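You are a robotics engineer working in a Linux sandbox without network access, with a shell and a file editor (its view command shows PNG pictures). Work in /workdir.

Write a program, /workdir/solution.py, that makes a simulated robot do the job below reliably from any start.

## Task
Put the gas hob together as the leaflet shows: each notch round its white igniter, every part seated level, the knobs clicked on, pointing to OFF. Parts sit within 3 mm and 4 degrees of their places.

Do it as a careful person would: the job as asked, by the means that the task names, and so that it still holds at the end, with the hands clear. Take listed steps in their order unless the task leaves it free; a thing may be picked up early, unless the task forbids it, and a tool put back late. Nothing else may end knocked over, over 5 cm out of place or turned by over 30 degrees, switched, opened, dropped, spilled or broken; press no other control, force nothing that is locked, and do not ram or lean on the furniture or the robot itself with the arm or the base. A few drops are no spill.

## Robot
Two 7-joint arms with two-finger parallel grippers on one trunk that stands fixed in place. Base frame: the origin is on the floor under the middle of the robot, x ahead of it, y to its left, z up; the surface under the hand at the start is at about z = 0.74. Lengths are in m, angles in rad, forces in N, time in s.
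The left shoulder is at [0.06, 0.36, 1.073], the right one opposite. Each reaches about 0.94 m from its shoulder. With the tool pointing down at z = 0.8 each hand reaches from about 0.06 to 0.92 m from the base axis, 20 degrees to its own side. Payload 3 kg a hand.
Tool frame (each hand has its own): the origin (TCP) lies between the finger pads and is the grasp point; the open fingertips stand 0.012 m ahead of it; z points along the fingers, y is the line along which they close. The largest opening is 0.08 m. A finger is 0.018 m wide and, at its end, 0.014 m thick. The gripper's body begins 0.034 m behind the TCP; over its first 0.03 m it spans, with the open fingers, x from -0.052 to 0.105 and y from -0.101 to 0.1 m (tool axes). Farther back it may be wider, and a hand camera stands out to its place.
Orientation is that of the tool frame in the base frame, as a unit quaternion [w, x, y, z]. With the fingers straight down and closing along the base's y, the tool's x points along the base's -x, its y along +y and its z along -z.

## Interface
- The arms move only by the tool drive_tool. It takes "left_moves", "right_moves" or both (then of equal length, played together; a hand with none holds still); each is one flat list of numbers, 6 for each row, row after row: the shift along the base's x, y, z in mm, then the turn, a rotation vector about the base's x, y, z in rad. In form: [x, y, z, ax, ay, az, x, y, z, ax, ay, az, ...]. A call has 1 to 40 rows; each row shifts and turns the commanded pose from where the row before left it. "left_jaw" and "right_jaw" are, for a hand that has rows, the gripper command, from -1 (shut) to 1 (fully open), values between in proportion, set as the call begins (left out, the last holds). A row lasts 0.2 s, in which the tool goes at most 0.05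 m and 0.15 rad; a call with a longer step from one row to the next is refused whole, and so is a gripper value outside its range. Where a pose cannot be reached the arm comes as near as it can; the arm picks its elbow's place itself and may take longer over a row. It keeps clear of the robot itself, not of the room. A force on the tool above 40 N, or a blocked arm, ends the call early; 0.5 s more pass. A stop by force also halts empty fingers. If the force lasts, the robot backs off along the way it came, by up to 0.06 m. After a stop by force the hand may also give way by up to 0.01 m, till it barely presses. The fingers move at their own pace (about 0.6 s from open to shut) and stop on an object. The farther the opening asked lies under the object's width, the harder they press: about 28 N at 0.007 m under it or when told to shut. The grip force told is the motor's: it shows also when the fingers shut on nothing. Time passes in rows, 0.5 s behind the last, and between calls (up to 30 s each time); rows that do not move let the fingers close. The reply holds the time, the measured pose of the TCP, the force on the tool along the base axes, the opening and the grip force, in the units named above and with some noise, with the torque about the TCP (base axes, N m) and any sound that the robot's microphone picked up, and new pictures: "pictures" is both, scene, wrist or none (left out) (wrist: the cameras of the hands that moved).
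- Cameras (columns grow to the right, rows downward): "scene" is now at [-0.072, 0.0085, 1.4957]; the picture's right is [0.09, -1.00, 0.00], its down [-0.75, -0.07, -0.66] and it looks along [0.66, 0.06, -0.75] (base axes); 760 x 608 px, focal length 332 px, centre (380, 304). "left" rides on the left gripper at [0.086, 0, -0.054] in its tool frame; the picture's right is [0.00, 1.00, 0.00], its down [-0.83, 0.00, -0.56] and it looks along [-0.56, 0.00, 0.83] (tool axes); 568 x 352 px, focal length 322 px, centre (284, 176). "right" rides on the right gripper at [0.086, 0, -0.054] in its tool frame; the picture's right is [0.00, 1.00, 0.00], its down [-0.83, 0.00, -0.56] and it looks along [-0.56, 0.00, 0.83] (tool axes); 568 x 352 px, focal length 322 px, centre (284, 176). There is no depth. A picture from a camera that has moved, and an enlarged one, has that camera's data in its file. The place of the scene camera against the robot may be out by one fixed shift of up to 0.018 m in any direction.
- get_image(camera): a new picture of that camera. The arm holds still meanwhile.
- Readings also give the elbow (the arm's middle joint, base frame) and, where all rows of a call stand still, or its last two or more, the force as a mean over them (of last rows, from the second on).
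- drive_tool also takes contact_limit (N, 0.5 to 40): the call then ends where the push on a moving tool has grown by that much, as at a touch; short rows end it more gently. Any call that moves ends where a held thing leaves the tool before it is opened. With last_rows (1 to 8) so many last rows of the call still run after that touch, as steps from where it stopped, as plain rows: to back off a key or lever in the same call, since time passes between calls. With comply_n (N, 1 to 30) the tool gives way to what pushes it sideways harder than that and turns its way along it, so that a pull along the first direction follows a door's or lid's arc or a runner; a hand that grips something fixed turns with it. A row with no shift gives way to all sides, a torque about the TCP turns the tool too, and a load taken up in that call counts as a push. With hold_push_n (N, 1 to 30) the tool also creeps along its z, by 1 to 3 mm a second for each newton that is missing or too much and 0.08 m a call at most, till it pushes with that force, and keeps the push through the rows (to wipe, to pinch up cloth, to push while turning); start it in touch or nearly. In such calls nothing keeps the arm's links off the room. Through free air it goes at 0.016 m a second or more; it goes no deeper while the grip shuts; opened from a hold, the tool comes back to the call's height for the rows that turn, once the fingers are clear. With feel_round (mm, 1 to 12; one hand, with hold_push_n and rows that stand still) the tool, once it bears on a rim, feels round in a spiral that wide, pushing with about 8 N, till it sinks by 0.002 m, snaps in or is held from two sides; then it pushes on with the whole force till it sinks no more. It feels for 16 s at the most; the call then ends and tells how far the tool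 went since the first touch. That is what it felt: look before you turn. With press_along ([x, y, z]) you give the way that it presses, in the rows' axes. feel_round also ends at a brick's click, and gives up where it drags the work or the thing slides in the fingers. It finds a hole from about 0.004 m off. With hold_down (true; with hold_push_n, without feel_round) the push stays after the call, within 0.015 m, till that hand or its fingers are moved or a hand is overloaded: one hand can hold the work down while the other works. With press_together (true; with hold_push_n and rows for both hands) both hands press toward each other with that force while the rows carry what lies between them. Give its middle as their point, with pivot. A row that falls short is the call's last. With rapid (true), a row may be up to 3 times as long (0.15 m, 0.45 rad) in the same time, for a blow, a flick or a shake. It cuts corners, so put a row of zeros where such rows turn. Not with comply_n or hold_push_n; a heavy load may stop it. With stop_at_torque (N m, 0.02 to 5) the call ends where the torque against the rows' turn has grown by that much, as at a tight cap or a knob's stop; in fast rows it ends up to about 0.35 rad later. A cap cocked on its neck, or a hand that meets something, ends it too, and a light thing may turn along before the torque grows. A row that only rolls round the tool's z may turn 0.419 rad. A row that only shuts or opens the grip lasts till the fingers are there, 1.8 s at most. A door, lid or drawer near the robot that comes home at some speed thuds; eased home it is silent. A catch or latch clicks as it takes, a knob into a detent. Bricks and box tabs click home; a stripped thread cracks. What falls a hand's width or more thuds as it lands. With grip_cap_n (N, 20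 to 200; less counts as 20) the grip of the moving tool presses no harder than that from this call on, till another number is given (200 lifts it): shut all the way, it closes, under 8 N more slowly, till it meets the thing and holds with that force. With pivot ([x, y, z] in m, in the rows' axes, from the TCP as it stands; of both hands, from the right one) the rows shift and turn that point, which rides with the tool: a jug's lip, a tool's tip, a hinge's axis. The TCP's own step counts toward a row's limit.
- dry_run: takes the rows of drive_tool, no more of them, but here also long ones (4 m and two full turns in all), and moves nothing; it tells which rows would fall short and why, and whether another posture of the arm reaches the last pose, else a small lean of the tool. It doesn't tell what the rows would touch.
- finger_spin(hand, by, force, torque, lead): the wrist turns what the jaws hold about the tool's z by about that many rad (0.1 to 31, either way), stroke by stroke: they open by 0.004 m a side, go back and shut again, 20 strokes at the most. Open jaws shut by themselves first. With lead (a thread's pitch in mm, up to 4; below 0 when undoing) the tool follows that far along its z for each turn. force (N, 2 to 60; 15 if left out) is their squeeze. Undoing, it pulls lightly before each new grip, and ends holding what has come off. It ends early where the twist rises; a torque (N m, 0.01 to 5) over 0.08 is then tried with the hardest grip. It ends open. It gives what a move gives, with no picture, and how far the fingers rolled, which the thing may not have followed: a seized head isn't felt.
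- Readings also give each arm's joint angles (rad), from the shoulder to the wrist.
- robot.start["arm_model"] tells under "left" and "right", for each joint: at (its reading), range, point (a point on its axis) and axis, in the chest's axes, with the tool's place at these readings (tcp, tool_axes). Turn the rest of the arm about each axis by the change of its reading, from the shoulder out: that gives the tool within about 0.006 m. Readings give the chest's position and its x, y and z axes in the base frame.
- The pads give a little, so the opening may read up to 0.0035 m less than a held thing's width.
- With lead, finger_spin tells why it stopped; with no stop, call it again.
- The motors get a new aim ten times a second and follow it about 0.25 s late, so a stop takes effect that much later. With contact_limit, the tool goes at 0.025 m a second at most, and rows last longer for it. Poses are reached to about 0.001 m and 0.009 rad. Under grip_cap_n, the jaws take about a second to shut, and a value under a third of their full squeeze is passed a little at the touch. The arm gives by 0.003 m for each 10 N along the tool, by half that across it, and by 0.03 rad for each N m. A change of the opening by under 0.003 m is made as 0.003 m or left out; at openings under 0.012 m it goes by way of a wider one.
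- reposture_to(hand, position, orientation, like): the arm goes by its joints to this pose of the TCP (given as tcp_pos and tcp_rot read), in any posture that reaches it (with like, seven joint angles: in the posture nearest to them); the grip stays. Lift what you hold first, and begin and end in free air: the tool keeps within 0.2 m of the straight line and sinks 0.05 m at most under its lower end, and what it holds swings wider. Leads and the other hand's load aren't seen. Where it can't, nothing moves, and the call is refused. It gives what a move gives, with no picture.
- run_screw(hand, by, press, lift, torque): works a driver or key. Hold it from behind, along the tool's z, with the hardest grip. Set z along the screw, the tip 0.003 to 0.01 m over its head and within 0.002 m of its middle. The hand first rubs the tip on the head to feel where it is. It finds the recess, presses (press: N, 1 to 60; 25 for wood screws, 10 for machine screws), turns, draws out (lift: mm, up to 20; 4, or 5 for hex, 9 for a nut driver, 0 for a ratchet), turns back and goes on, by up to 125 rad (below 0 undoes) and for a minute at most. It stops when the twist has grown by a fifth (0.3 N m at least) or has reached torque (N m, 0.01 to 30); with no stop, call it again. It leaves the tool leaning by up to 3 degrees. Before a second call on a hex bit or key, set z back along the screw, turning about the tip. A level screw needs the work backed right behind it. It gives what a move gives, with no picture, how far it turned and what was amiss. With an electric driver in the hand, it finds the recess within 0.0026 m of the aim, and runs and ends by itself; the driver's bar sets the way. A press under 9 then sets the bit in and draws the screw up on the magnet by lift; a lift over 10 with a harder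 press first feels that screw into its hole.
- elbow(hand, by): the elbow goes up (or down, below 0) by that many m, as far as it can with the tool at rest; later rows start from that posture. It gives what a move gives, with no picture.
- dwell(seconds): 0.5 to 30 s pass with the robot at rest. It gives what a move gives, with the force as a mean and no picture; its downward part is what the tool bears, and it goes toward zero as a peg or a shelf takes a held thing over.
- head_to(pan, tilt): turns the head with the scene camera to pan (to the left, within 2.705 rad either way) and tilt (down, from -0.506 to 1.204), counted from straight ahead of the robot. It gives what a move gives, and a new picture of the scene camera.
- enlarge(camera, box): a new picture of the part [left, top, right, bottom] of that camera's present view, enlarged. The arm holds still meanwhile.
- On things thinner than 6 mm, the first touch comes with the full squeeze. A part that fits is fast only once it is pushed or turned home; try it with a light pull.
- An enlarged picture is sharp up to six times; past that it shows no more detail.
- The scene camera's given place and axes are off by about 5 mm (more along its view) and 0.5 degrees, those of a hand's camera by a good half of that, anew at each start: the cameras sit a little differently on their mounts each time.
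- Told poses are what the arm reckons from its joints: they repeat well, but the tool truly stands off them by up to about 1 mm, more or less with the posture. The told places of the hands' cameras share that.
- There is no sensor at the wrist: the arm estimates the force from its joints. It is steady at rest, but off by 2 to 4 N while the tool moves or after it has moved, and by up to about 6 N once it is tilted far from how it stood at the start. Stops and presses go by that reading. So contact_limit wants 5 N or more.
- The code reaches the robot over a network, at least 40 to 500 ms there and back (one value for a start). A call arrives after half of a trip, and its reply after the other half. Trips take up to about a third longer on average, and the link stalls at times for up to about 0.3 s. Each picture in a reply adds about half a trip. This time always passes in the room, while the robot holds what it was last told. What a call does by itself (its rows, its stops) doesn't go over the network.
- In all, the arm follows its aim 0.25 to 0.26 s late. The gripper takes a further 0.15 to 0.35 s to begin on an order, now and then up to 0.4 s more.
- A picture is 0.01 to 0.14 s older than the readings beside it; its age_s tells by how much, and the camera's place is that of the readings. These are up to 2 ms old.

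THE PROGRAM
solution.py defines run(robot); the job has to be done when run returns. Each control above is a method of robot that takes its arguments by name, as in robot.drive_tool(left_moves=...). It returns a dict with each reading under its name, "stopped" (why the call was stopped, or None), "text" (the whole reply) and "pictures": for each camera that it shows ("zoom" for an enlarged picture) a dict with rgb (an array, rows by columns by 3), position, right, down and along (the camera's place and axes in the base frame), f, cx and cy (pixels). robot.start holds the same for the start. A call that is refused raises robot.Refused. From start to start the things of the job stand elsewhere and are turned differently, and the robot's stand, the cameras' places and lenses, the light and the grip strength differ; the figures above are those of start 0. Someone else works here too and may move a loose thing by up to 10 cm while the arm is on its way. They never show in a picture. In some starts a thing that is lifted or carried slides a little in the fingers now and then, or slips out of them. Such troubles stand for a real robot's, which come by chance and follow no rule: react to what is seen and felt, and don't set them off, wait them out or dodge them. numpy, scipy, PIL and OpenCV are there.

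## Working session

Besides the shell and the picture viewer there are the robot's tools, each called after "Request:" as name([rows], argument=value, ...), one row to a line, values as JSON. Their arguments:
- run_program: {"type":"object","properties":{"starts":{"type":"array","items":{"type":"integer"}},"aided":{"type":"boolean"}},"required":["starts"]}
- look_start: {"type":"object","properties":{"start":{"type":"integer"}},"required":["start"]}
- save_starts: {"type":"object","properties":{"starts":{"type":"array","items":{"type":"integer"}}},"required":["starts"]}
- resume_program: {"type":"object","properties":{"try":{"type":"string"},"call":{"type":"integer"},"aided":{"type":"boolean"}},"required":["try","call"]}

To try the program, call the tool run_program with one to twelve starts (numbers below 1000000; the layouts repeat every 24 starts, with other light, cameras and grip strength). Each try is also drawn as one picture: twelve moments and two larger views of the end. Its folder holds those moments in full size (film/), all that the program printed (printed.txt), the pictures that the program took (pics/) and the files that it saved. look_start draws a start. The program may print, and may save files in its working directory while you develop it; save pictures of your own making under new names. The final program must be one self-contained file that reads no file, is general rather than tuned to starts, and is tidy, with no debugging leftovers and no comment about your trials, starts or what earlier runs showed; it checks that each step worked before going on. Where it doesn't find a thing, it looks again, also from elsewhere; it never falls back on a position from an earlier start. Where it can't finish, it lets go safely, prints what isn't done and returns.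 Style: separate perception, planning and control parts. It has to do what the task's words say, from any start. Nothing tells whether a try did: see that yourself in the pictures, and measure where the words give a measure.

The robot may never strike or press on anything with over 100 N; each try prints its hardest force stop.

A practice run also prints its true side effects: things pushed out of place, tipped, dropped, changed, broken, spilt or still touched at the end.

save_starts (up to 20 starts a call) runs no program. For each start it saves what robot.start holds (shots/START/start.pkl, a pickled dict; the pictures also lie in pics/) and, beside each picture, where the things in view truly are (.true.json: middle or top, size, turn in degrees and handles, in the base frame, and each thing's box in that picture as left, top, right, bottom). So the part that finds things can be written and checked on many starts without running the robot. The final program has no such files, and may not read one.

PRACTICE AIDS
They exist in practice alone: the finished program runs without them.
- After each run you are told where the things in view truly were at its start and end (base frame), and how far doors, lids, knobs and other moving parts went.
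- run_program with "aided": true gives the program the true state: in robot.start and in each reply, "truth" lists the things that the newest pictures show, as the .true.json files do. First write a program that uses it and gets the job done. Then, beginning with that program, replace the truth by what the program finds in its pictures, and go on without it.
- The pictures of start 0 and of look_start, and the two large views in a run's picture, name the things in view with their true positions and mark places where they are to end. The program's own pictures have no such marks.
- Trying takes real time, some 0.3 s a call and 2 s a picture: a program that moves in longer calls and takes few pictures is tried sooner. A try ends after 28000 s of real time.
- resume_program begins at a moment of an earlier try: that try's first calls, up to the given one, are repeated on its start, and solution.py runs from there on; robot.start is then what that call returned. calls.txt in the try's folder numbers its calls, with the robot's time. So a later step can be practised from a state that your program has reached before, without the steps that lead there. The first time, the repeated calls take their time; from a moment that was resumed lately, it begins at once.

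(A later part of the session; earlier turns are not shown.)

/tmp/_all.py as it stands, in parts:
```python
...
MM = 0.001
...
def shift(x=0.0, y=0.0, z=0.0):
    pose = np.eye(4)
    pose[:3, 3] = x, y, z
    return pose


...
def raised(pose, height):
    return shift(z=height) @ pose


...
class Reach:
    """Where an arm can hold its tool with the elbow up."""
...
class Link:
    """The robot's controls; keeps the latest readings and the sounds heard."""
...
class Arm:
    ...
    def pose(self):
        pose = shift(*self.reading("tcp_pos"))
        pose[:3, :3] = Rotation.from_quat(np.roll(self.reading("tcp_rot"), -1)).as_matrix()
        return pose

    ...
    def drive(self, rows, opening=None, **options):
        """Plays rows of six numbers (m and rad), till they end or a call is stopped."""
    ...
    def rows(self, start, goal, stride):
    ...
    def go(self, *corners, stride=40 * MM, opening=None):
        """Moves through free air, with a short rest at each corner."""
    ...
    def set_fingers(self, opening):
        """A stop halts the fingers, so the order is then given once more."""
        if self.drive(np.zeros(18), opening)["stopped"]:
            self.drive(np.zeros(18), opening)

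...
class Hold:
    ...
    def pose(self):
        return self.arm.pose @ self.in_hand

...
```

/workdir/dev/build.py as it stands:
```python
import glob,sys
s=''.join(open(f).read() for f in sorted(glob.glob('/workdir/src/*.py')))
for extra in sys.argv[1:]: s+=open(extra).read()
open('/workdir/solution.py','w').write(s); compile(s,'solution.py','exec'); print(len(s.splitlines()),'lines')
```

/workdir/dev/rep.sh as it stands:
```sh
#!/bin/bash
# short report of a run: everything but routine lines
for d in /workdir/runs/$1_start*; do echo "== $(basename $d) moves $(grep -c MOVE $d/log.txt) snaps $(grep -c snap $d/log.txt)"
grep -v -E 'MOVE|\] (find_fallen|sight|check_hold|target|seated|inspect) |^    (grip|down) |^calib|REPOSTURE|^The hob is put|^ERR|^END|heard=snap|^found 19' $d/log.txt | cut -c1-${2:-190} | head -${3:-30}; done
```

Request:
run_program(starts=[10,17,19,21,22,23,24,26], aided=true)

```text
start 10: the program ran to its end; ended at 881 s after 450 calls; force stops 0; side effects: none; picture: runs/025_start10/film.png
truly, at the start (base frame, m): wok burner base middle [0.615, -0.129, 0.752], turned -57.0 degrees; brass flame ring middle [0.807, 0.763, 0.748], turned -85.0 degrees; black ring cap middle [0.596, 0.789, 0.745], turned -75.0 degrees; brass inner crown middle [0.444, -0.057, 0.749], turned -82.0 degrees; wok burner cap middle [0.481, -0.146, 0.746], turned -117.0 degrees; large burner crown middle [0.64, -0.265, 0.75], turned -128.0 degrees; large burner cap middle [0.76, -0.317, 0.746], turned -100.0 degrees; small burner crown middle [0.635, -0.384, 0.75], turned -115.0 degrees; small burner cap middle [0.86, -0.311, 0.746], turned -73.0 degrees; knob bezel middle [0.433, -0.241, 0.744], turned -102.0 degrees; knob bezel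 middle [0.42, -0.319, 0.744], turned -80.0 degrees; knob bezel middle [0.401, -0.405, 0.744], turned -93.0 degrees; large pan support middle [0.54, 0.546, 0.768], turned -90.0 degrees; small pan support middle [0.758, 0.559, 0.768], turned -90.0 degrees; small pan support middle [0.825, -0.15, 0.768], turned -108.0 degrees; coffee pot ring middle [0.427, 0.734, 0.746], turned -59.0 degrees
truly, at the end (base frame, m): wok burner base middle [0.705, 0.301, 0.794], turned -90.0 degrees; brass flame ring middle [0.704, 0.301, 0.802], turned 2.0 degrees; black ring cap middle [0.704, 0.3, 0.809], turned -81.0 degrees; wok burner cap middle [0.706, 0.301, 0.817], turned -121.0 degrees; large burner crown middle [0.724, 0.085, 0.792], turned -89.0 degrees; large burner cap middle [0.724, 0.085, 0.802], turned 151.0 degrees; small burner crown middle [0.525, 0.085, 0.792], turned -90.0 degrees; small burner cap middle [0.525, 0.084, 0.802], turned -33.0 degrees; knob bezel middle [0.469, 0.37, 0.784], turned -103.0 degrees; knob bezel middle [0.47, 0.3, 0.784], turned -95.0 degrees; knob bezel middle [0.469, 0.23, 0.784], turned -63.0 degrees; large pan support middle [0.706, 0.3, 0.808], turned -90.0 degrees; small pan support middle [0.725, 0.085, 0.808], turned -90.0 degrees; small pan support middle [0.525, 0.085, 0.808], turned -90.0 degrees; coffee pot ring middle [0.524, 0.086, 0.835], turned -90.0 degrees; control knob middle [0.47, 0.37, 0.8], turned -90.0 degrees

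start 17: the program ran to its end; ended at 837 s after 460 calls; force stops 1, the hardest at 40 N; side effects: none; picture: runs/025_start17/film.png
truly, at the start (base frame, m): wok burner base middle [0.641, -0.222, 0.752], turned -59.0 degrees; brass flame ring middle [0.784, 0.676, 0.748], turned -52.0 degrees; black ring cap middle [0.617, 0.689, 0.745], turned -99.0 degrees; brass inner crown middle [0.475, -0.182, 0.749], turned -86.0 degrees; wok burner cap middle [0.408, -0.263, 0.746], turned -98.0 degrees; large burner crown middle [0.619, -0.365, 0.75], turned -150.0 degrees; large burner cap middle [0.753, -0.44, 0.746], turned -106.0 degrees; small burner crown middle [0.622, -0.515, 0.75], turned -95.0 degrees; small burner cap middle [0.904, -0.403, 0.746], turned -98.0 degrees; knob bezel middle [0.408, -0.345, 0.744], turned -91.0 degrees; knob bezel middle [0.441, -0.411, 0.744], turned -84.0 degrees; knob bezel middle [0.435, -0.48, 0.744], turned -89.0 degrees; large pan support middle [0.517, 0.451, 0.768], turned -94.0 degrees; small pan support middle [0.829, 0.457, 0.768], turned -85.0 degrees; small pan support middle [0.857, -0.245, 0.768], turned -98.0 degrees; coffee pot ring middle [0.472, 0.659, 0.746], turned -76.0 degrees
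truly, at the end (base frame, m): wok burner base middle [0.705, 0.199, 0.794], turned -90.0 degrees; brass flame ring middle [0.705, 0.199, 0.802], turned -11.0 degrees; black ring cap middle [0.706, 0.2, 0.809], turned -87.0 degrees; wok burner cap middle [0.705, 0.199, 0.817], turned -87.0 degrees; large burner crown middle [0.724, -0.016, 0.792], turned -90.0 degrees; large burner cap middle [0.724, -0.016, 0.802], turned -95.0 degrees; small burner crown middle [0.525, -0.015, 0.792], turned -90.0 degrees; small burner cap middle [0.525, -0.015, 0.802], turned 108.0 degrees; knob bezel middle [0.47, 0.129, 0.784], turned 30.0 degrees; knob bezel middle [0.47, 0.199, 0.784], turned -54.0 degrees; knob bezel middle [0.469, 0.27, 0.784], turned -118.0 degrees; large pan support middle [0.705, 0.199, 0.808], turned -90.0 degrees; small pan support middle [0.725, -0.015, 0.808], turned -90.0 degrees; small pan support middle [0.525, -0.015, 0.808], turned -90.0 degrees; coffee pot ring middle [0.524, -0.015, 0.835], turned -90.0 degrees; control knob middle [0.47, 0.27, 0.8], turned -91.0 degrees

start 19: the program ran to its end; ended at 1014 s after 460 calls; force stops 0; side effects: none; picture: runs/025_start19/film.png
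truly, at the start (base frame, m): wok burner base middle [0.612, -0.226, 0.752], turned -75.0 degrees; brass flame ring middle [0.816, 0.669, 0.748], turned -108.0 degrees; black ring cap middle [0.593, 0.642, 0.745], turned -83.0 degrees; brass inner crown middle [0.464, -0.182, 0.749], turned -72.0 degrees; wok burner cap middle [0.397, -0.175, 0.746], turned -105.0 degrees; large burner crown middle [0.666, -0.367, 0.75], turned -110.0 degrees; large burner cap middle [0.766, -0.441, 0.746], turned -87.0 degrees; small burner crown middle [0.643, -0.478, 0.75], turned -87.0 degrees; small burner cap middle [0.904, -0.411, 0.746], turned -69.0 degrees; knob bezel middle [0.429, -0.263, 0.744], turned -83.0 degrees; knob bezel middle [0.426, -0.398, 0.744], turned -125.0 degrees; knob bezel middle [0.436, -0.512, 0.744], turned -103.0 degrees; large pan support middle [0.528, 0.45, 0.768], turned -95.0 degrees; small pan support middle [0.814, 0.446, 0.768], turned -85.0 degrees; small pan support middle [0.851, -0.243, 0.768], turned -78.0 degrees; coffee pot ring middle [0.429, 0.65, 0.746], turned -124.0 degrees
truly, at the end (base frame, m): wok burner base middle [0.705, 0.201, 0.794], turned -89.0 degrees; brass flame ring middle [0.705, 0.201, 0.802], turned -83.0 degrees; black ring cap middle [0.705, 0.2, 0.809], turned -72.0 degrees; wok burner cap middle [0.705, 0.201, 0.817], turned -18.0 degrees; large burner crown middle [0.724, -0.015, 0.792], turned -89.0 degrees; large burner cap middle [0.725, -0.016, 0.802], turned -75.0 degrees; small burner crown middle [0.525, -0.014, 0.792], turned -90.0 degrees; small burner cap middle [0.525, -0.015, 0.802], turned 152.0 degrees; knob bezel middle [0.469, 0.269, 0.784], turned -82.0 degrees; knob bezel middle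 [0.469, 0.13, 0.784], turned -81.0 degrees; knob bezel middle [0.469, 0.2, 0.784], turned -58.0 degrees; large pan support middle [0.706, 0.201, 0.808], turned -90.0 degrees; small pan support middle [0.725, -0.014, 0.808], turned -90.0 degrees; small pan support middle [0.525, -0.015, 0.808], turned -90.0 degrees; coffee pot ring middle [0.525, -0.015, 0.835], turned -90.0 degrees; control knob middle [0.47, 0.27, 0.8], turned -90.0 degrees

start 21: the program ran to its end; ended at 910 s after 508 calls; force stops 1, the hardest at 40 N; side effects: none; picture: runs/025_start21/film.png
truly, at the start (base frame, m): wok burner base middle [0.645, -0.248, 0.752], turned -87.0 degrees; brass flame ring middle [0.912, 0.596, 0.748], turned -97.0 degrees; black ring cap middle [0.701, 0.652, 0.745], turned -114.0 degrees; brass inner crown middle [0.506, -0.189, 0.749], turned -92.0 degrees; wok burner cap middle [0.406, -0.206, 0.746], turned -57.0 degrees; large burner crown middle [0.64, -0.365, 0.75], turned -128.0 degrees; large burner cap middle [0.754, -0.433, 0.746], turned -103.0 degrees; small burner crown middle [0.628, -0.484, 0.75], turned -108.0 degrees; small burner cap middle [0.878, -0.398, 0.746], turned -77.0 degrees; knob bezel middle [0.443, -0.339, 0.744], turned -68.0 degrees; knob bezel middle [0.422, -0.418, 0.744], turned -82.0 degrees; knob bezel middle [0.439, -0.506, 0.744], turned -68.0 degrees; large pan support middle [0.492, 0.454, 0.768], turned -82.0 degrees; small pan support middle [0.842, 0.427, 0.768], turned -91.0 degrees; small pan support middle [0.831, -0.238, 0.768], turned -92.0 degrees; coffee pot ring middle [0.51, 0.639, 0.746], turned -79.0 degrees
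truly, at the end (base frame, m): wok burner base middle [0.705, 0.199, 0.794], turned -89.0 degrees; brass flame ring middle [0.704, 0.199, 0.802], turned 37.0 degrees; black ring cap middle [0.705, 0.199, 0.809], turned -91.0 degrees; brass inner crown middle [0.706, 0.199, 0.807], turned -17.0 degrees; wok burner cap middle [0.706, 0.199, 0.817], turned 0.0 degrees; large burner crown middle [0.725, -0.015, 0.792], turned -91.0 degrees; large burner cap middle [0.725, -0.015, 0.802], turned 44.0 degrees; small burner crown middle [0.524, -0.015, 0.792], turned -90.0 degrees; small burner cap middle [0.525, -0.015, 0.802], turned -50.0 degrees; knob bezel middle [0.47, 0.199, 0.784], turned -24.0 degrees; knob bezel middle [0.469, 0.27, 0.784], turned -81.0 degrees; knob bezel middle [0.47, 0.129, 0.784], turned -23.0 degrees; large pan support middle [0.705, 0.2, 0.808], turned -90.0 degrees; small pan support middle [0.525, -0.015, 0.808], turned -90.0 degrees; small pan support middle [0.725, -0.015, 0.808], turned -90.0 degrees; coffee pot ring middle [0.524, -0.014, 0.835], turned -90.0 degrees

start 22: the program ran to its end; ended at 894 s after 486 calls; force stops 0; side effects: none; picture: runs/025_start22/film.png
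truly, at the start (base frame, m): wok burner base middle [0.641, -0.238, 0.752], turned -75.0 degrees; brass flame ring middle [0.792, 0.639, 0.748], turned -76.0 degrees; black ring cap middle [0.627, 0.689, 0.745], turned -92.0 degrees; brass inner crown middle [0.518, -0.173, 0.749], turned -60.0 degrees; wok burner cap middle [0.519, -0.253, 0.746], turned -83.0 degrees; large burner crown middle [0.617, -0.365, 0.75], turned -114.0 degrees; large burner cap middle [0.755, -0.438, 0.746], turned -102.0 degrees; small burner crown middle [0.613, -0.496, 0.75], turned -113.0 degrees; small burner cap middle [0.869, -0.4, 0.746], turned -88.0 degrees; knob bezel middle [0.441, -0.277, 0.744], turned -109.0 degrees; knob bezel middle [0.424, -0.407, 0.744], turned -93.0 degrees; knob bezel middle [0.399, -0.491, 0.744], turned -103.0 degrees; large pan support middle [0.481, 0.46, 0.768], turned -97.0 degrees; small pan support middle [0.73, 0.45, 0.768], turned -107.0 degrees; small pan support middle [0.896, -0.247, 0.768], turned -81.0 degrees; coffee pot ring middle [0.461, 0.67, 0.746], turned -118.0 degrees
truly, at the end (base frame, m): wok burner base middle [0.705, 0.201, 0.794], turned -89.0 degrees; brass flame ring middle [0.705, 0.201, 0.802], turned -33.0 degrees; black ring cap middle [0.705, 0.2, 0.809], turned -80.0 degrees; brass inner crown middle [0.706, 0.201, 0.807], turned 27.0 degrees; wok burner cap middle [0.707, 0.201, 0.817], turned -72.0 degrees; large burner crown middle [0.724, -0.015, 0.792], turned -90.0 degrees; large burner cap middle [0.725, -0.016, 0.802], turned -121.0 degrees; small burner crown middle [0.525, -0.015, 0.792], turned -90.0 degrees; small burner cap middle [0.526, -0.015, 0.802], turned -77.0 degrees; knob bezel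 middle [0.47, 0.199, 0.784], turned -62.0 degrees; knob bezel middle [0.469, 0.13, 0.784], turned -49.0 degrees; knob bezel middle [0.47, 0.271, 0.784], turned -57.0 degrees; large pan support middle [0.706, 0.2, 0.808], turned -90.0 degrees; small pan support middle [0.726, -0.015, 0.808], turned -90.0 degrees; small pan support middle [0.526, -0.016, 0.808], turned 0.0 degrees; coffee pot ring middle [0.525, -0.016, 0.835], turned -90.0 degrees

start 23: the program ran to its end; ended at 854 s after 440 calls; force stops 0; side effects: none; picture: runs/025_start23/film.png
truly, at the start (base frame, m): wok burner base middle [0.622, -0.229, 0.752], turned -46.0 degrees; brass flame ring middle [0.771, 0.685, 0.748], turned -119.0 degrees; black ring cap middle [0.608, 0.643, 0.745], turned -102.0 degrees; brass inner crown middle [0.464, -0.166, 0.749], turned -101.0 degrees; wok burner cap middle [0.482, -0.257, 0.746], turned -82.0 degrees; large burner crown middle [0.64, -0.365, 0.75], turned -128.0 degrees; large burner cap middle [0.768, -0.404, 0.746], turned -84.0 degrees; small burner crown middle [0.652, -0.511, 0.75], turned -101.0 degrees; small burner cap middle [0.893, -0.401, 0.746], turned -66.0 degrees; knob bezel middle [0.403, -0.323, 0.744], turned -91.0 degrees; knob bezel middle [0.409, -0.394, 0.744], turned -108.0 degrees; knob bezel middle [0.422, -0.494, 0.744], turned -97.0 degrees; large pan support middle [0.546, 0.436, 0.768], turned -90.0 degrees; small pan support middle [0.812, 0.427, 0.768], turned -88.0 degrees; small pan support middle [0.828, -0.254, 0.768], turned -82.0 degrees; coffee pot ring middle [0.431, 0.657, 0.746], turned -66.0 degrees
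truly, at the end (base frame, m): wok burner base middle [0.705, 0.2, 0.794], turned -90.0 degrees; brass flame ring middle [0.705, 0.2, 0.802], turned -93.0 degrees; black ring cap middle [0.705, 0.202, 0.809], turned -92.0 degrees; wok burner cap middle [0.706, 0.2, 0.817], turned -85.0 degrees; large burner crown middle [0.724, -0.015, 0.792], turned -89.0 degrees; large burner cap middle [0.724, -0.016, 0.802], turned -117.0 degrees; small burner crown middle [0.524, -0.015, 0.792], turned -90.0 degrees; small burner cap middle [0.525, -0.015, 0.802], turned 140.0 degrees; knob bezel middle [0.469, 0.129, 0.784], turned -61.0 degrees; knob bezel middle [0.469, 0.199, 0.784], turned -33.0 degrees; knob bezel middle [0.47, 0.269, 0.784], turned -97.0 degrees; large pan support middle [0.706, 0.201, 0.808], turned -90.0 degrees; small pan support middle [0.726, -0.015, 0.808], turned -90.0 degrees; small pan support middle [0.525, -0.015, 0.808], turned -90.0 degrees; coffee pot ring middle [0.524, -0.015, 0.835], turned -90.0 degrees; control knob middle [0.47, 0.2, 0.8], turned -90.0 degrees

start 24: the program ran to its end; ended at 867 s after 470 calls; force stops 0; side effects: none; picture: runs/025_start24/film.png
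truly, at the start (base frame, m): wok burner base middle [0.664, -0.23, 0.752], turned -58.0 degrees; brass flame ring middle [0.781, 0.656, 0.748], turned -101.0 degrees; black ring cap middle [0.636, 0.69, 0.745], turned -100.0 degrees; brass inner crown middle [0.474, -0.2, 0.749], turned -64.0 degrees; wok burner cap middle [0.502, -0.269, 0.746], turned -93.0 degrees; large burner crown middle [0.64, -0.365, 0.75], turned -128.0 degrees; large burner cap middle [0.764, -0.434, 0.746], turned -95.0 degrees; small burner crown middle [0.615, -0.474, 0.75], turned -120.0 degrees; small burner cap middle [0.901, -0.4, 0.746], turned -93.0 degrees; knob bezel middle [0.416, -0.306, 0.744], turned -108.0 degrees; knob bezel middle [0.429, -0.408, 0.744], turned -94.0 degrees; knob bezel middle [0.434, -0.491, 0.744], turned -108.0 degrees; large pan support middle [0.518, 0.449, 0.768], turned -84.0 degrees; small pan support middle [0.844, 0.451, 0.768], turned -69.0 degrees; small pan support middle [0.909, -0.244, 0.768], turned -78.0 degrees; coffee pot ring middle [0.483, 0.642, 0.746], turned -89.0 degrees
truly, at the end (base frame, m): wok burner base middle [0.705, 0.201, 0.794], turned -91.0 degrees; brass flame ring middle [0.704, 0.2, 0.802], turned -77.0 degrees; black ring cap middle [0.704, 0.201, 0.809], turned -90.0 degrees; wok burner cap middle [0.705, 0.201, 0.817], turned -83.0 degrees; large burner crown middle [0.724, -0.015, 0.792], turned -90.0 degrees; large burner cap middle [0.725, -0.015, 0.802], turned -115.0 degrees; small burner crown middle [0.525, -0.015, 0.792], turned -90.0 degrees; small burner cap middle [0.526, -0.015, 0.802], turned 98.0 degrees; knob bezel middle [0.469, 0.129, 0.784], turned -63.0 degrees; knob bezel middle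 [0.469, 0.199, 0.784], turned -49.0 degrees; knob bezel middle [0.469, 0.27, 0.784], turned -108.0 degrees; large pan support middle [0.705, 0.2, 0.808], turned -90.0 degrees; small pan support middle [0.725, -0.015, 0.808], turned -90.0 degrees; small pan support middle [0.525, -0.016, 0.808], turned 0.0 degrees; coffee pot ring middle [0.524, -0.016, 0.835], turned -90.0 degrees; control knob middle [0.47, 0.27, 0.8], turned -90.0 degrees

start 26: the program ran to its end; ended at 1050 s after 495 calls; force stops 0; side effects: none; picture: runs/025_start26/film.png
truly, at the start (base frame, m): wok burner base middle [0.667, -0.18, 0.752], turned -66.0 degrees; brass flame ring middle [0.835, 0.728, 0.748], turned -97.0 degrees; black ring cap middle [0.699, 0.71, 0.745], turned -89.0 degrees; brass inner crown middle [0.441, -0.117, 0.749], turned -89.0 degrees; wok burner cap middle [0.535, -0.142, 0.746], turned -99.0 degrees; large burner crown middle [0.69, -0.315, 0.75], turned -128.0 degrees; large burner cap middle [0.816, -0.397, 0.746], turned -101.0 degrees; small burner crown middle [0.672, -0.453, 0.75], turned -151.0 degrees; small burner cap middle [0.911, -0.374, 0.746], turned -81.0 degrees; knob bezel middle [0.444, -0.177, 0.744], turned -93.0 degrees; knob bezel middle [0.457, -0.255, 0.744], turned -125.0 degrees; knob bezel middle [0.491, -0.365, 0.744], turned -100.0 degrees; large pan support middle [0.593, 0.499, 0.768], turned -86.0 degrees; small pan support middle [0.865, 0.503, 0.768], turned -80.0 degrees; small pan support middle [0.905, -0.205, 0.768], turned -105.0 degrees; coffee pot ring middle [0.514, 0.704, 0.746], turned -112.0 degrees
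truly, at the end (base frame, m): wok burner base middle [0.755, 0.251, 0.794], turned -90.0 degrees; brass flame ring middle [0.754, 0.251, 0.802], turned 21.0 degrees; black ring cap middle [0.754, 0.251, 0.809], turned -80.0 degrees; wok burner cap middle [0.756, 0.251, 0.817], turned -14.0 degrees; large burner crown middle [0.775, 0.034, 0.792], turned -90.0 degrees; large burner cap middle [0.775, 0.034, 0.802], turned -75.0 degrees; small burner crown middle [0.575, 0.034, 0.792], turned -90.0 degrees; small burner cap middle [0.575, 0.035, 0.802], turned 127.0 degrees; knob bezel middle [0.52, 0.249, 0.784], turned -2.0 degrees; knob bezel middle [0.52, 0.32, 0.784], turned -126.0 degrees; knob bezel middle [0.519, 0.179, 0.784], turned -56.0 degrees; large pan support middle [0.755, 0.25, 0.808], turned -90.0 degrees; small pan support middle [0.774, 0.035, 0.808], turned -90.0 degrees; small pan support middle [0.575, 0.035, 0.808], turned 0.0 degrees; coffee pot ring middle [0.575, 0.035, 0.835], turned -90.0 degrees; control knob middle [0.52, 0.32, 0.8], turned -91.0 degrees
```

```bash
cd /workdir; cp -r src dev/src_025; dev/rep.sh 025 140 20; grep -h ^END runs/025*/log.txt | tr '\n' ' '; for s in 17 21; do grep -B3 -A3 "passed its limit" runs/025_start$s/log.txt | cut -c1-140; done
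```

```text
== 025_start10 moves 19 snaps 3
== 025_start17 moves 21 snaps 3
    [19] drive_tool row 26 (left hand): the force on the tool passed its limit at 40 N (the readings are from after the stop) heard=None ope
Setback with the right bezel: the grip on the knob bezel is wrong.
Setback with the right bezel: the knob bezel isn't where it was.
TRACE knob bezel 408.2 -344.9 740.2 y0.0 t0.0 -> 434.2 -438.0 739.0 y0.0 t0.0
== 025_start19 moves 19 snaps 3
== 025_start21 moves 21 snaps 3
    [35] drive_tool row 36 (right hand): the force on the tool passed its limit at 40 N (the readings are from after the stop) heard=None op
Setback with the black ring cap: the black ring cap catches on its way down.
TRACE black ring cap 569.2 198.8 779.9 y11.0 t0.4 -> 571.1 198.9 780.5 y0.0 t0.2
== 025_start22 moves 21 snaps 3
Setback with the black ring cap: the fingers met something on their way to the black ring cap.
    [242] drive_tool row 21 (right hand): the held thing left the tool heard=None open 50.7 0.0
Setback with the left bezel: the right hand didn't arrive: stopped in row 21 (right hand): the held thing left the tool; the commanded pose 
TRACE knob bezel 439.5 -65.3 813.5 y-0.2 t0.3 -> 436.1 -106.1 782.4 y-0.0 t6.8
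== 025_start23 moves 19 snaps 3
NUDGE [1.  1.4]
== 025_start24 moves 20 snaps 3
NUDGE [1.  1.3]
== 025_start26 moves 21 snaps 3
    [171] drive_tool row 6 (left hand): the held thing left the tool heard=None open 0.0 57.6
Setback with the black ring cap: the left hand didn't arrive: stopped in row 6 (left hand): the held thing left the tool; the commanded pose
TRACE black ring cap 700.3 709.7 834.7 y-0.1 t0.3 -> 703.2 691.6 739.7 y0.0 t0.1
END cpu 62 mem 434 END cpu 69 mem 436 END cpu 72 mem 482 END cpu 78 mem 438 END cpu 68 mem 436 END cpu 65 mem 432 END cpu 74 mem 485 END cpu 84 mem 485     [19] drive_tool row 26 (left hand): the force on the tool passed its limit at 40 N (the readings are from after the stop) heard=None ope
calib left 2.0 0.7 1.7 -0.0 0.1 0.0 | 619.4 98.3 780.6 y-0.3 t0.0
    [25] REPOSTURE left [-0.569, -0.316, 0.017, 2.206, 0.005, 1.255, -0.557]
calib right -0.6 -1.8 2.4 -0.3 -0.3 -0.2 | 619.8 100.1 780.5 y0.1 t0.0
calib left 1.7 -0.0 -5.5 -0.0 0.1 0.1 | 618.9 98.9 780.6 y-0.3 t0.0
    [25] REPOSTURE left [-0.531, -0.319, -0.019, 2.208, -0.005, 1.253, -0.546]
    [35] drive_tool row 36 (right hand): the force on the tool passed its limit at 40 N (the readings are from after the stop) heard=None op
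calib right 1.2 -2.3 5.8 -0.0 -0.0 -0.0 | 619.1 99.6 780.7 y0.3 t0.0
found 19 []
[38] t=68 MOVE left wok burner base g0 at 644.8 -248.2 741.0 y14.6 t0.2 cost 4.8 lean 15 head -45 -> wok burner base
```

```bash
cd /workdir; cat > dev/exp_touch.py <<'E'


def run(robot):
    link = Link(robot); link.readings.update(robot.drive_tool(left_moves=[0]*6))
    arm = Arm.__new__(Arm); arm.link, arm.side = link, 'left'
    arm.reach = Reach.__new__(Reach); arm.reach.shoulder = np.array([0.06, 0.36, 1.073]); arm.reach.mid_roll = 0
    home = arm.pose; rng = np.random.default_rng(0); out = []
    for opening in (0, 16):
        for creep in (0.3, 0.8, 2.0):
            res = []
            for k in range(10):
                p = shift(*rng.uniform(-0.008, 0.008, 2)) @ home; p[2, 3] = 0.7955 + rng.uniform(0, 0.001)
                arm.go(p, opening=opening); arm.set_fingers(opening)
                r = arm.drive(arm.rows(p, raised(p, -0.012), creep * MM), contact_limit=7)
                res.append('%s%.1f/%.0f' % ('!' if 'passed' in str(r['stopped']) else '', arm.pose[2, 3] / MM - 792, r['left_force'][2]))
                arm.go(raised(arm.pose, 0.004))
            out.append('%s %s %s' % (opening, creep, ' '.join(res)))
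    arm.go(home)
    open('log.txt', 'w').write('\n'.join(out))
E
python3 dev/build.py dev/exp_touch.py; sed -n 15,20p runs/025_start17/joints.txt | cut -d'|' -f1-3
```

```text
1905 lines
15 | get_i
16 | drive | 0.56 0.22 0.87 0.66 0.26 -0.38 2.33 0.19 0.57 0.89 
17 | get_i
18 | drive | 0.56 0.21 0.81 0.63 0.43 -0.30 2.30 0.29 0.45 0.84 
19 | drive | 0.56 0.21 0.79 0.61 0.47 -0.28 2.29 0.31 0.42 0.82 
20 | drive | 0.56 0.21 0.80 0.62 0.46 -0.28 2.29 0.30 0.42 0.83 
```

Request:
resume_program(try="runs/025_start17", call=18)

```text
start 17: the program ran to its end; ended at 399 s after 242 calls; force stops 4, the hardest at 40 N; side effects: none; picture: runs/026_start17/film.png
truly, at the start (base frame, m): wok burner base middle [0.641, -0.222, 0.752], turned -59.0 degrees; brass flame ring middle [0.784, 0.676, 0.748], turned -52.0 degrees; black ring cap middle [0.617, 0.689, 0.745], turned -99.0 degrees; brass inner crown middle [0.475, -0.182, 0.749], turned -86.0 degrees; wok burner cap middle [0.408, -0.263, 0.746], turned -98.0 degrees; large burner crown middle [0.619, -0.365, 0.75], turned -150.0 degrees; large burner cap middle [0.753, -0.44, 0.746], turned -106.0 degrees; small burner crown middle [0.622, -0.515, 0.75], turned -95.0 degrees; small burner cap middle [0.904, -0.403, 0.746], turned -98.0 degrees; knob bezel middle [0.408, -0.345, 0.744], turned -91.0 degrees; knob bezel middle [0.441, -0.411, 0.744], turned -84.0 degrees; knob bezel middle [0.435, -0.48, 0.744], turned -89.0 degrees; large pan support middle [0.517, 0.451, 0.768], turned -94.0 degrees; small pan support middle [0.829, 0.457, 0.768], turned -85.0 degrees; small pan support middle [0.857, -0.245, 0.768], turned -98.0 degrees; coffee pot ring middle [0.472, 0.659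, 0.746], turned -76.0 degrees
truly, at the end (base frame, m): wok burner base middle [0.641, -0.222, 0.752], turned -59.0 degrees; brass flame ring middle [0.784, 0.676, 0.748], turned -52.0 degrees; black ring cap middle [0.617, 0.689, 0.745], turned -99.0 degrees; brass inner crown middle [0.475, -0.182, 0.749], turned -86.0 degrees; wok burner cap middle [0.408, -0.263, 0.746], turned -98.0 degrees; large burner crown middle [0.619, -0.365, 0.75], turned -150.0 degrees; large burner cap middle [0.753, -0.44, 0.746], turned -106.0 degrees; small burner crown middle [0.622, -0.515, 0.75], turned -95.0 degrees; small burner cap middle [0.904, -0.403, 0.746], turned -98.0 degrees; knob bezel middle [0.408, -0.345, 0.744], turned -91.0 degrees; knob bezel middle [0.441, -0.411, 0.744], turned -84.0 degrees; knob bezel middle [0.435, -0.48, 0.744], turned -89.0 degrees; large pan support middle [0.517, 0.451, 0.768], turned -94.0 degrees; small pan support middle [0.829, 0.457, 0.768], turned -85.0 degrees; small pan support middle [0.857, -0.245, 0.768], turned -98.0 degrees; coffee pot ring middle [0.472, 0.659, 0.746], turned -76.0 degrees
```

```bash
cd /workdir && cat runs/026_start17/log.txt | tail -40 && ls runs | tail -20
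```

```text
0 0.3 0.8/2 0.5/0 0.6/-0 !0.8/1 0.6/-0 0.5/1 0.6/-1 0.6/-0 0.4/-0 0.5/2
0 0.8 0.8/-0 0.6/-0 0.7/-0 0.5/-0 0.9/1 0.8/0 0.7/-1 0.5/0 0.9/2 0.8/2
0 2.0 0.7/1 0.9/3 !0.7/-0 0.5/1 0.8/1 1.0/0 !0.7/-2 0.8/0 0.7/2 0.7/0
16 0.3 0.7/-0 1.1/-0 0.6/1 0.6/3 0.7/2 1.0/1 0.8/0 0.7/0 0.6/2 0.7/1
16 0.8 0.5/-0 0.5/0 0.8/2 0.7/3 0.9/1 0.7/1 0.8/-0 0.9/-0 0.8/2 0.6/-0
16 2.0 0.7/-1 0.8/-0 0.8/2 0.7/0 0.5/3 !0.8/-1 0.8/-1 0.7/2 0.7/1 0.7/1023_start12
023_start13
023_start14
023_start15
023_start16
023_start17
023_start18
023_start19
023_start20
023_start8
024_start12
025_start10
025_start17
025_start19
025_start21
025_start22
025_start23
025_start24
025_start26
026_start17
```

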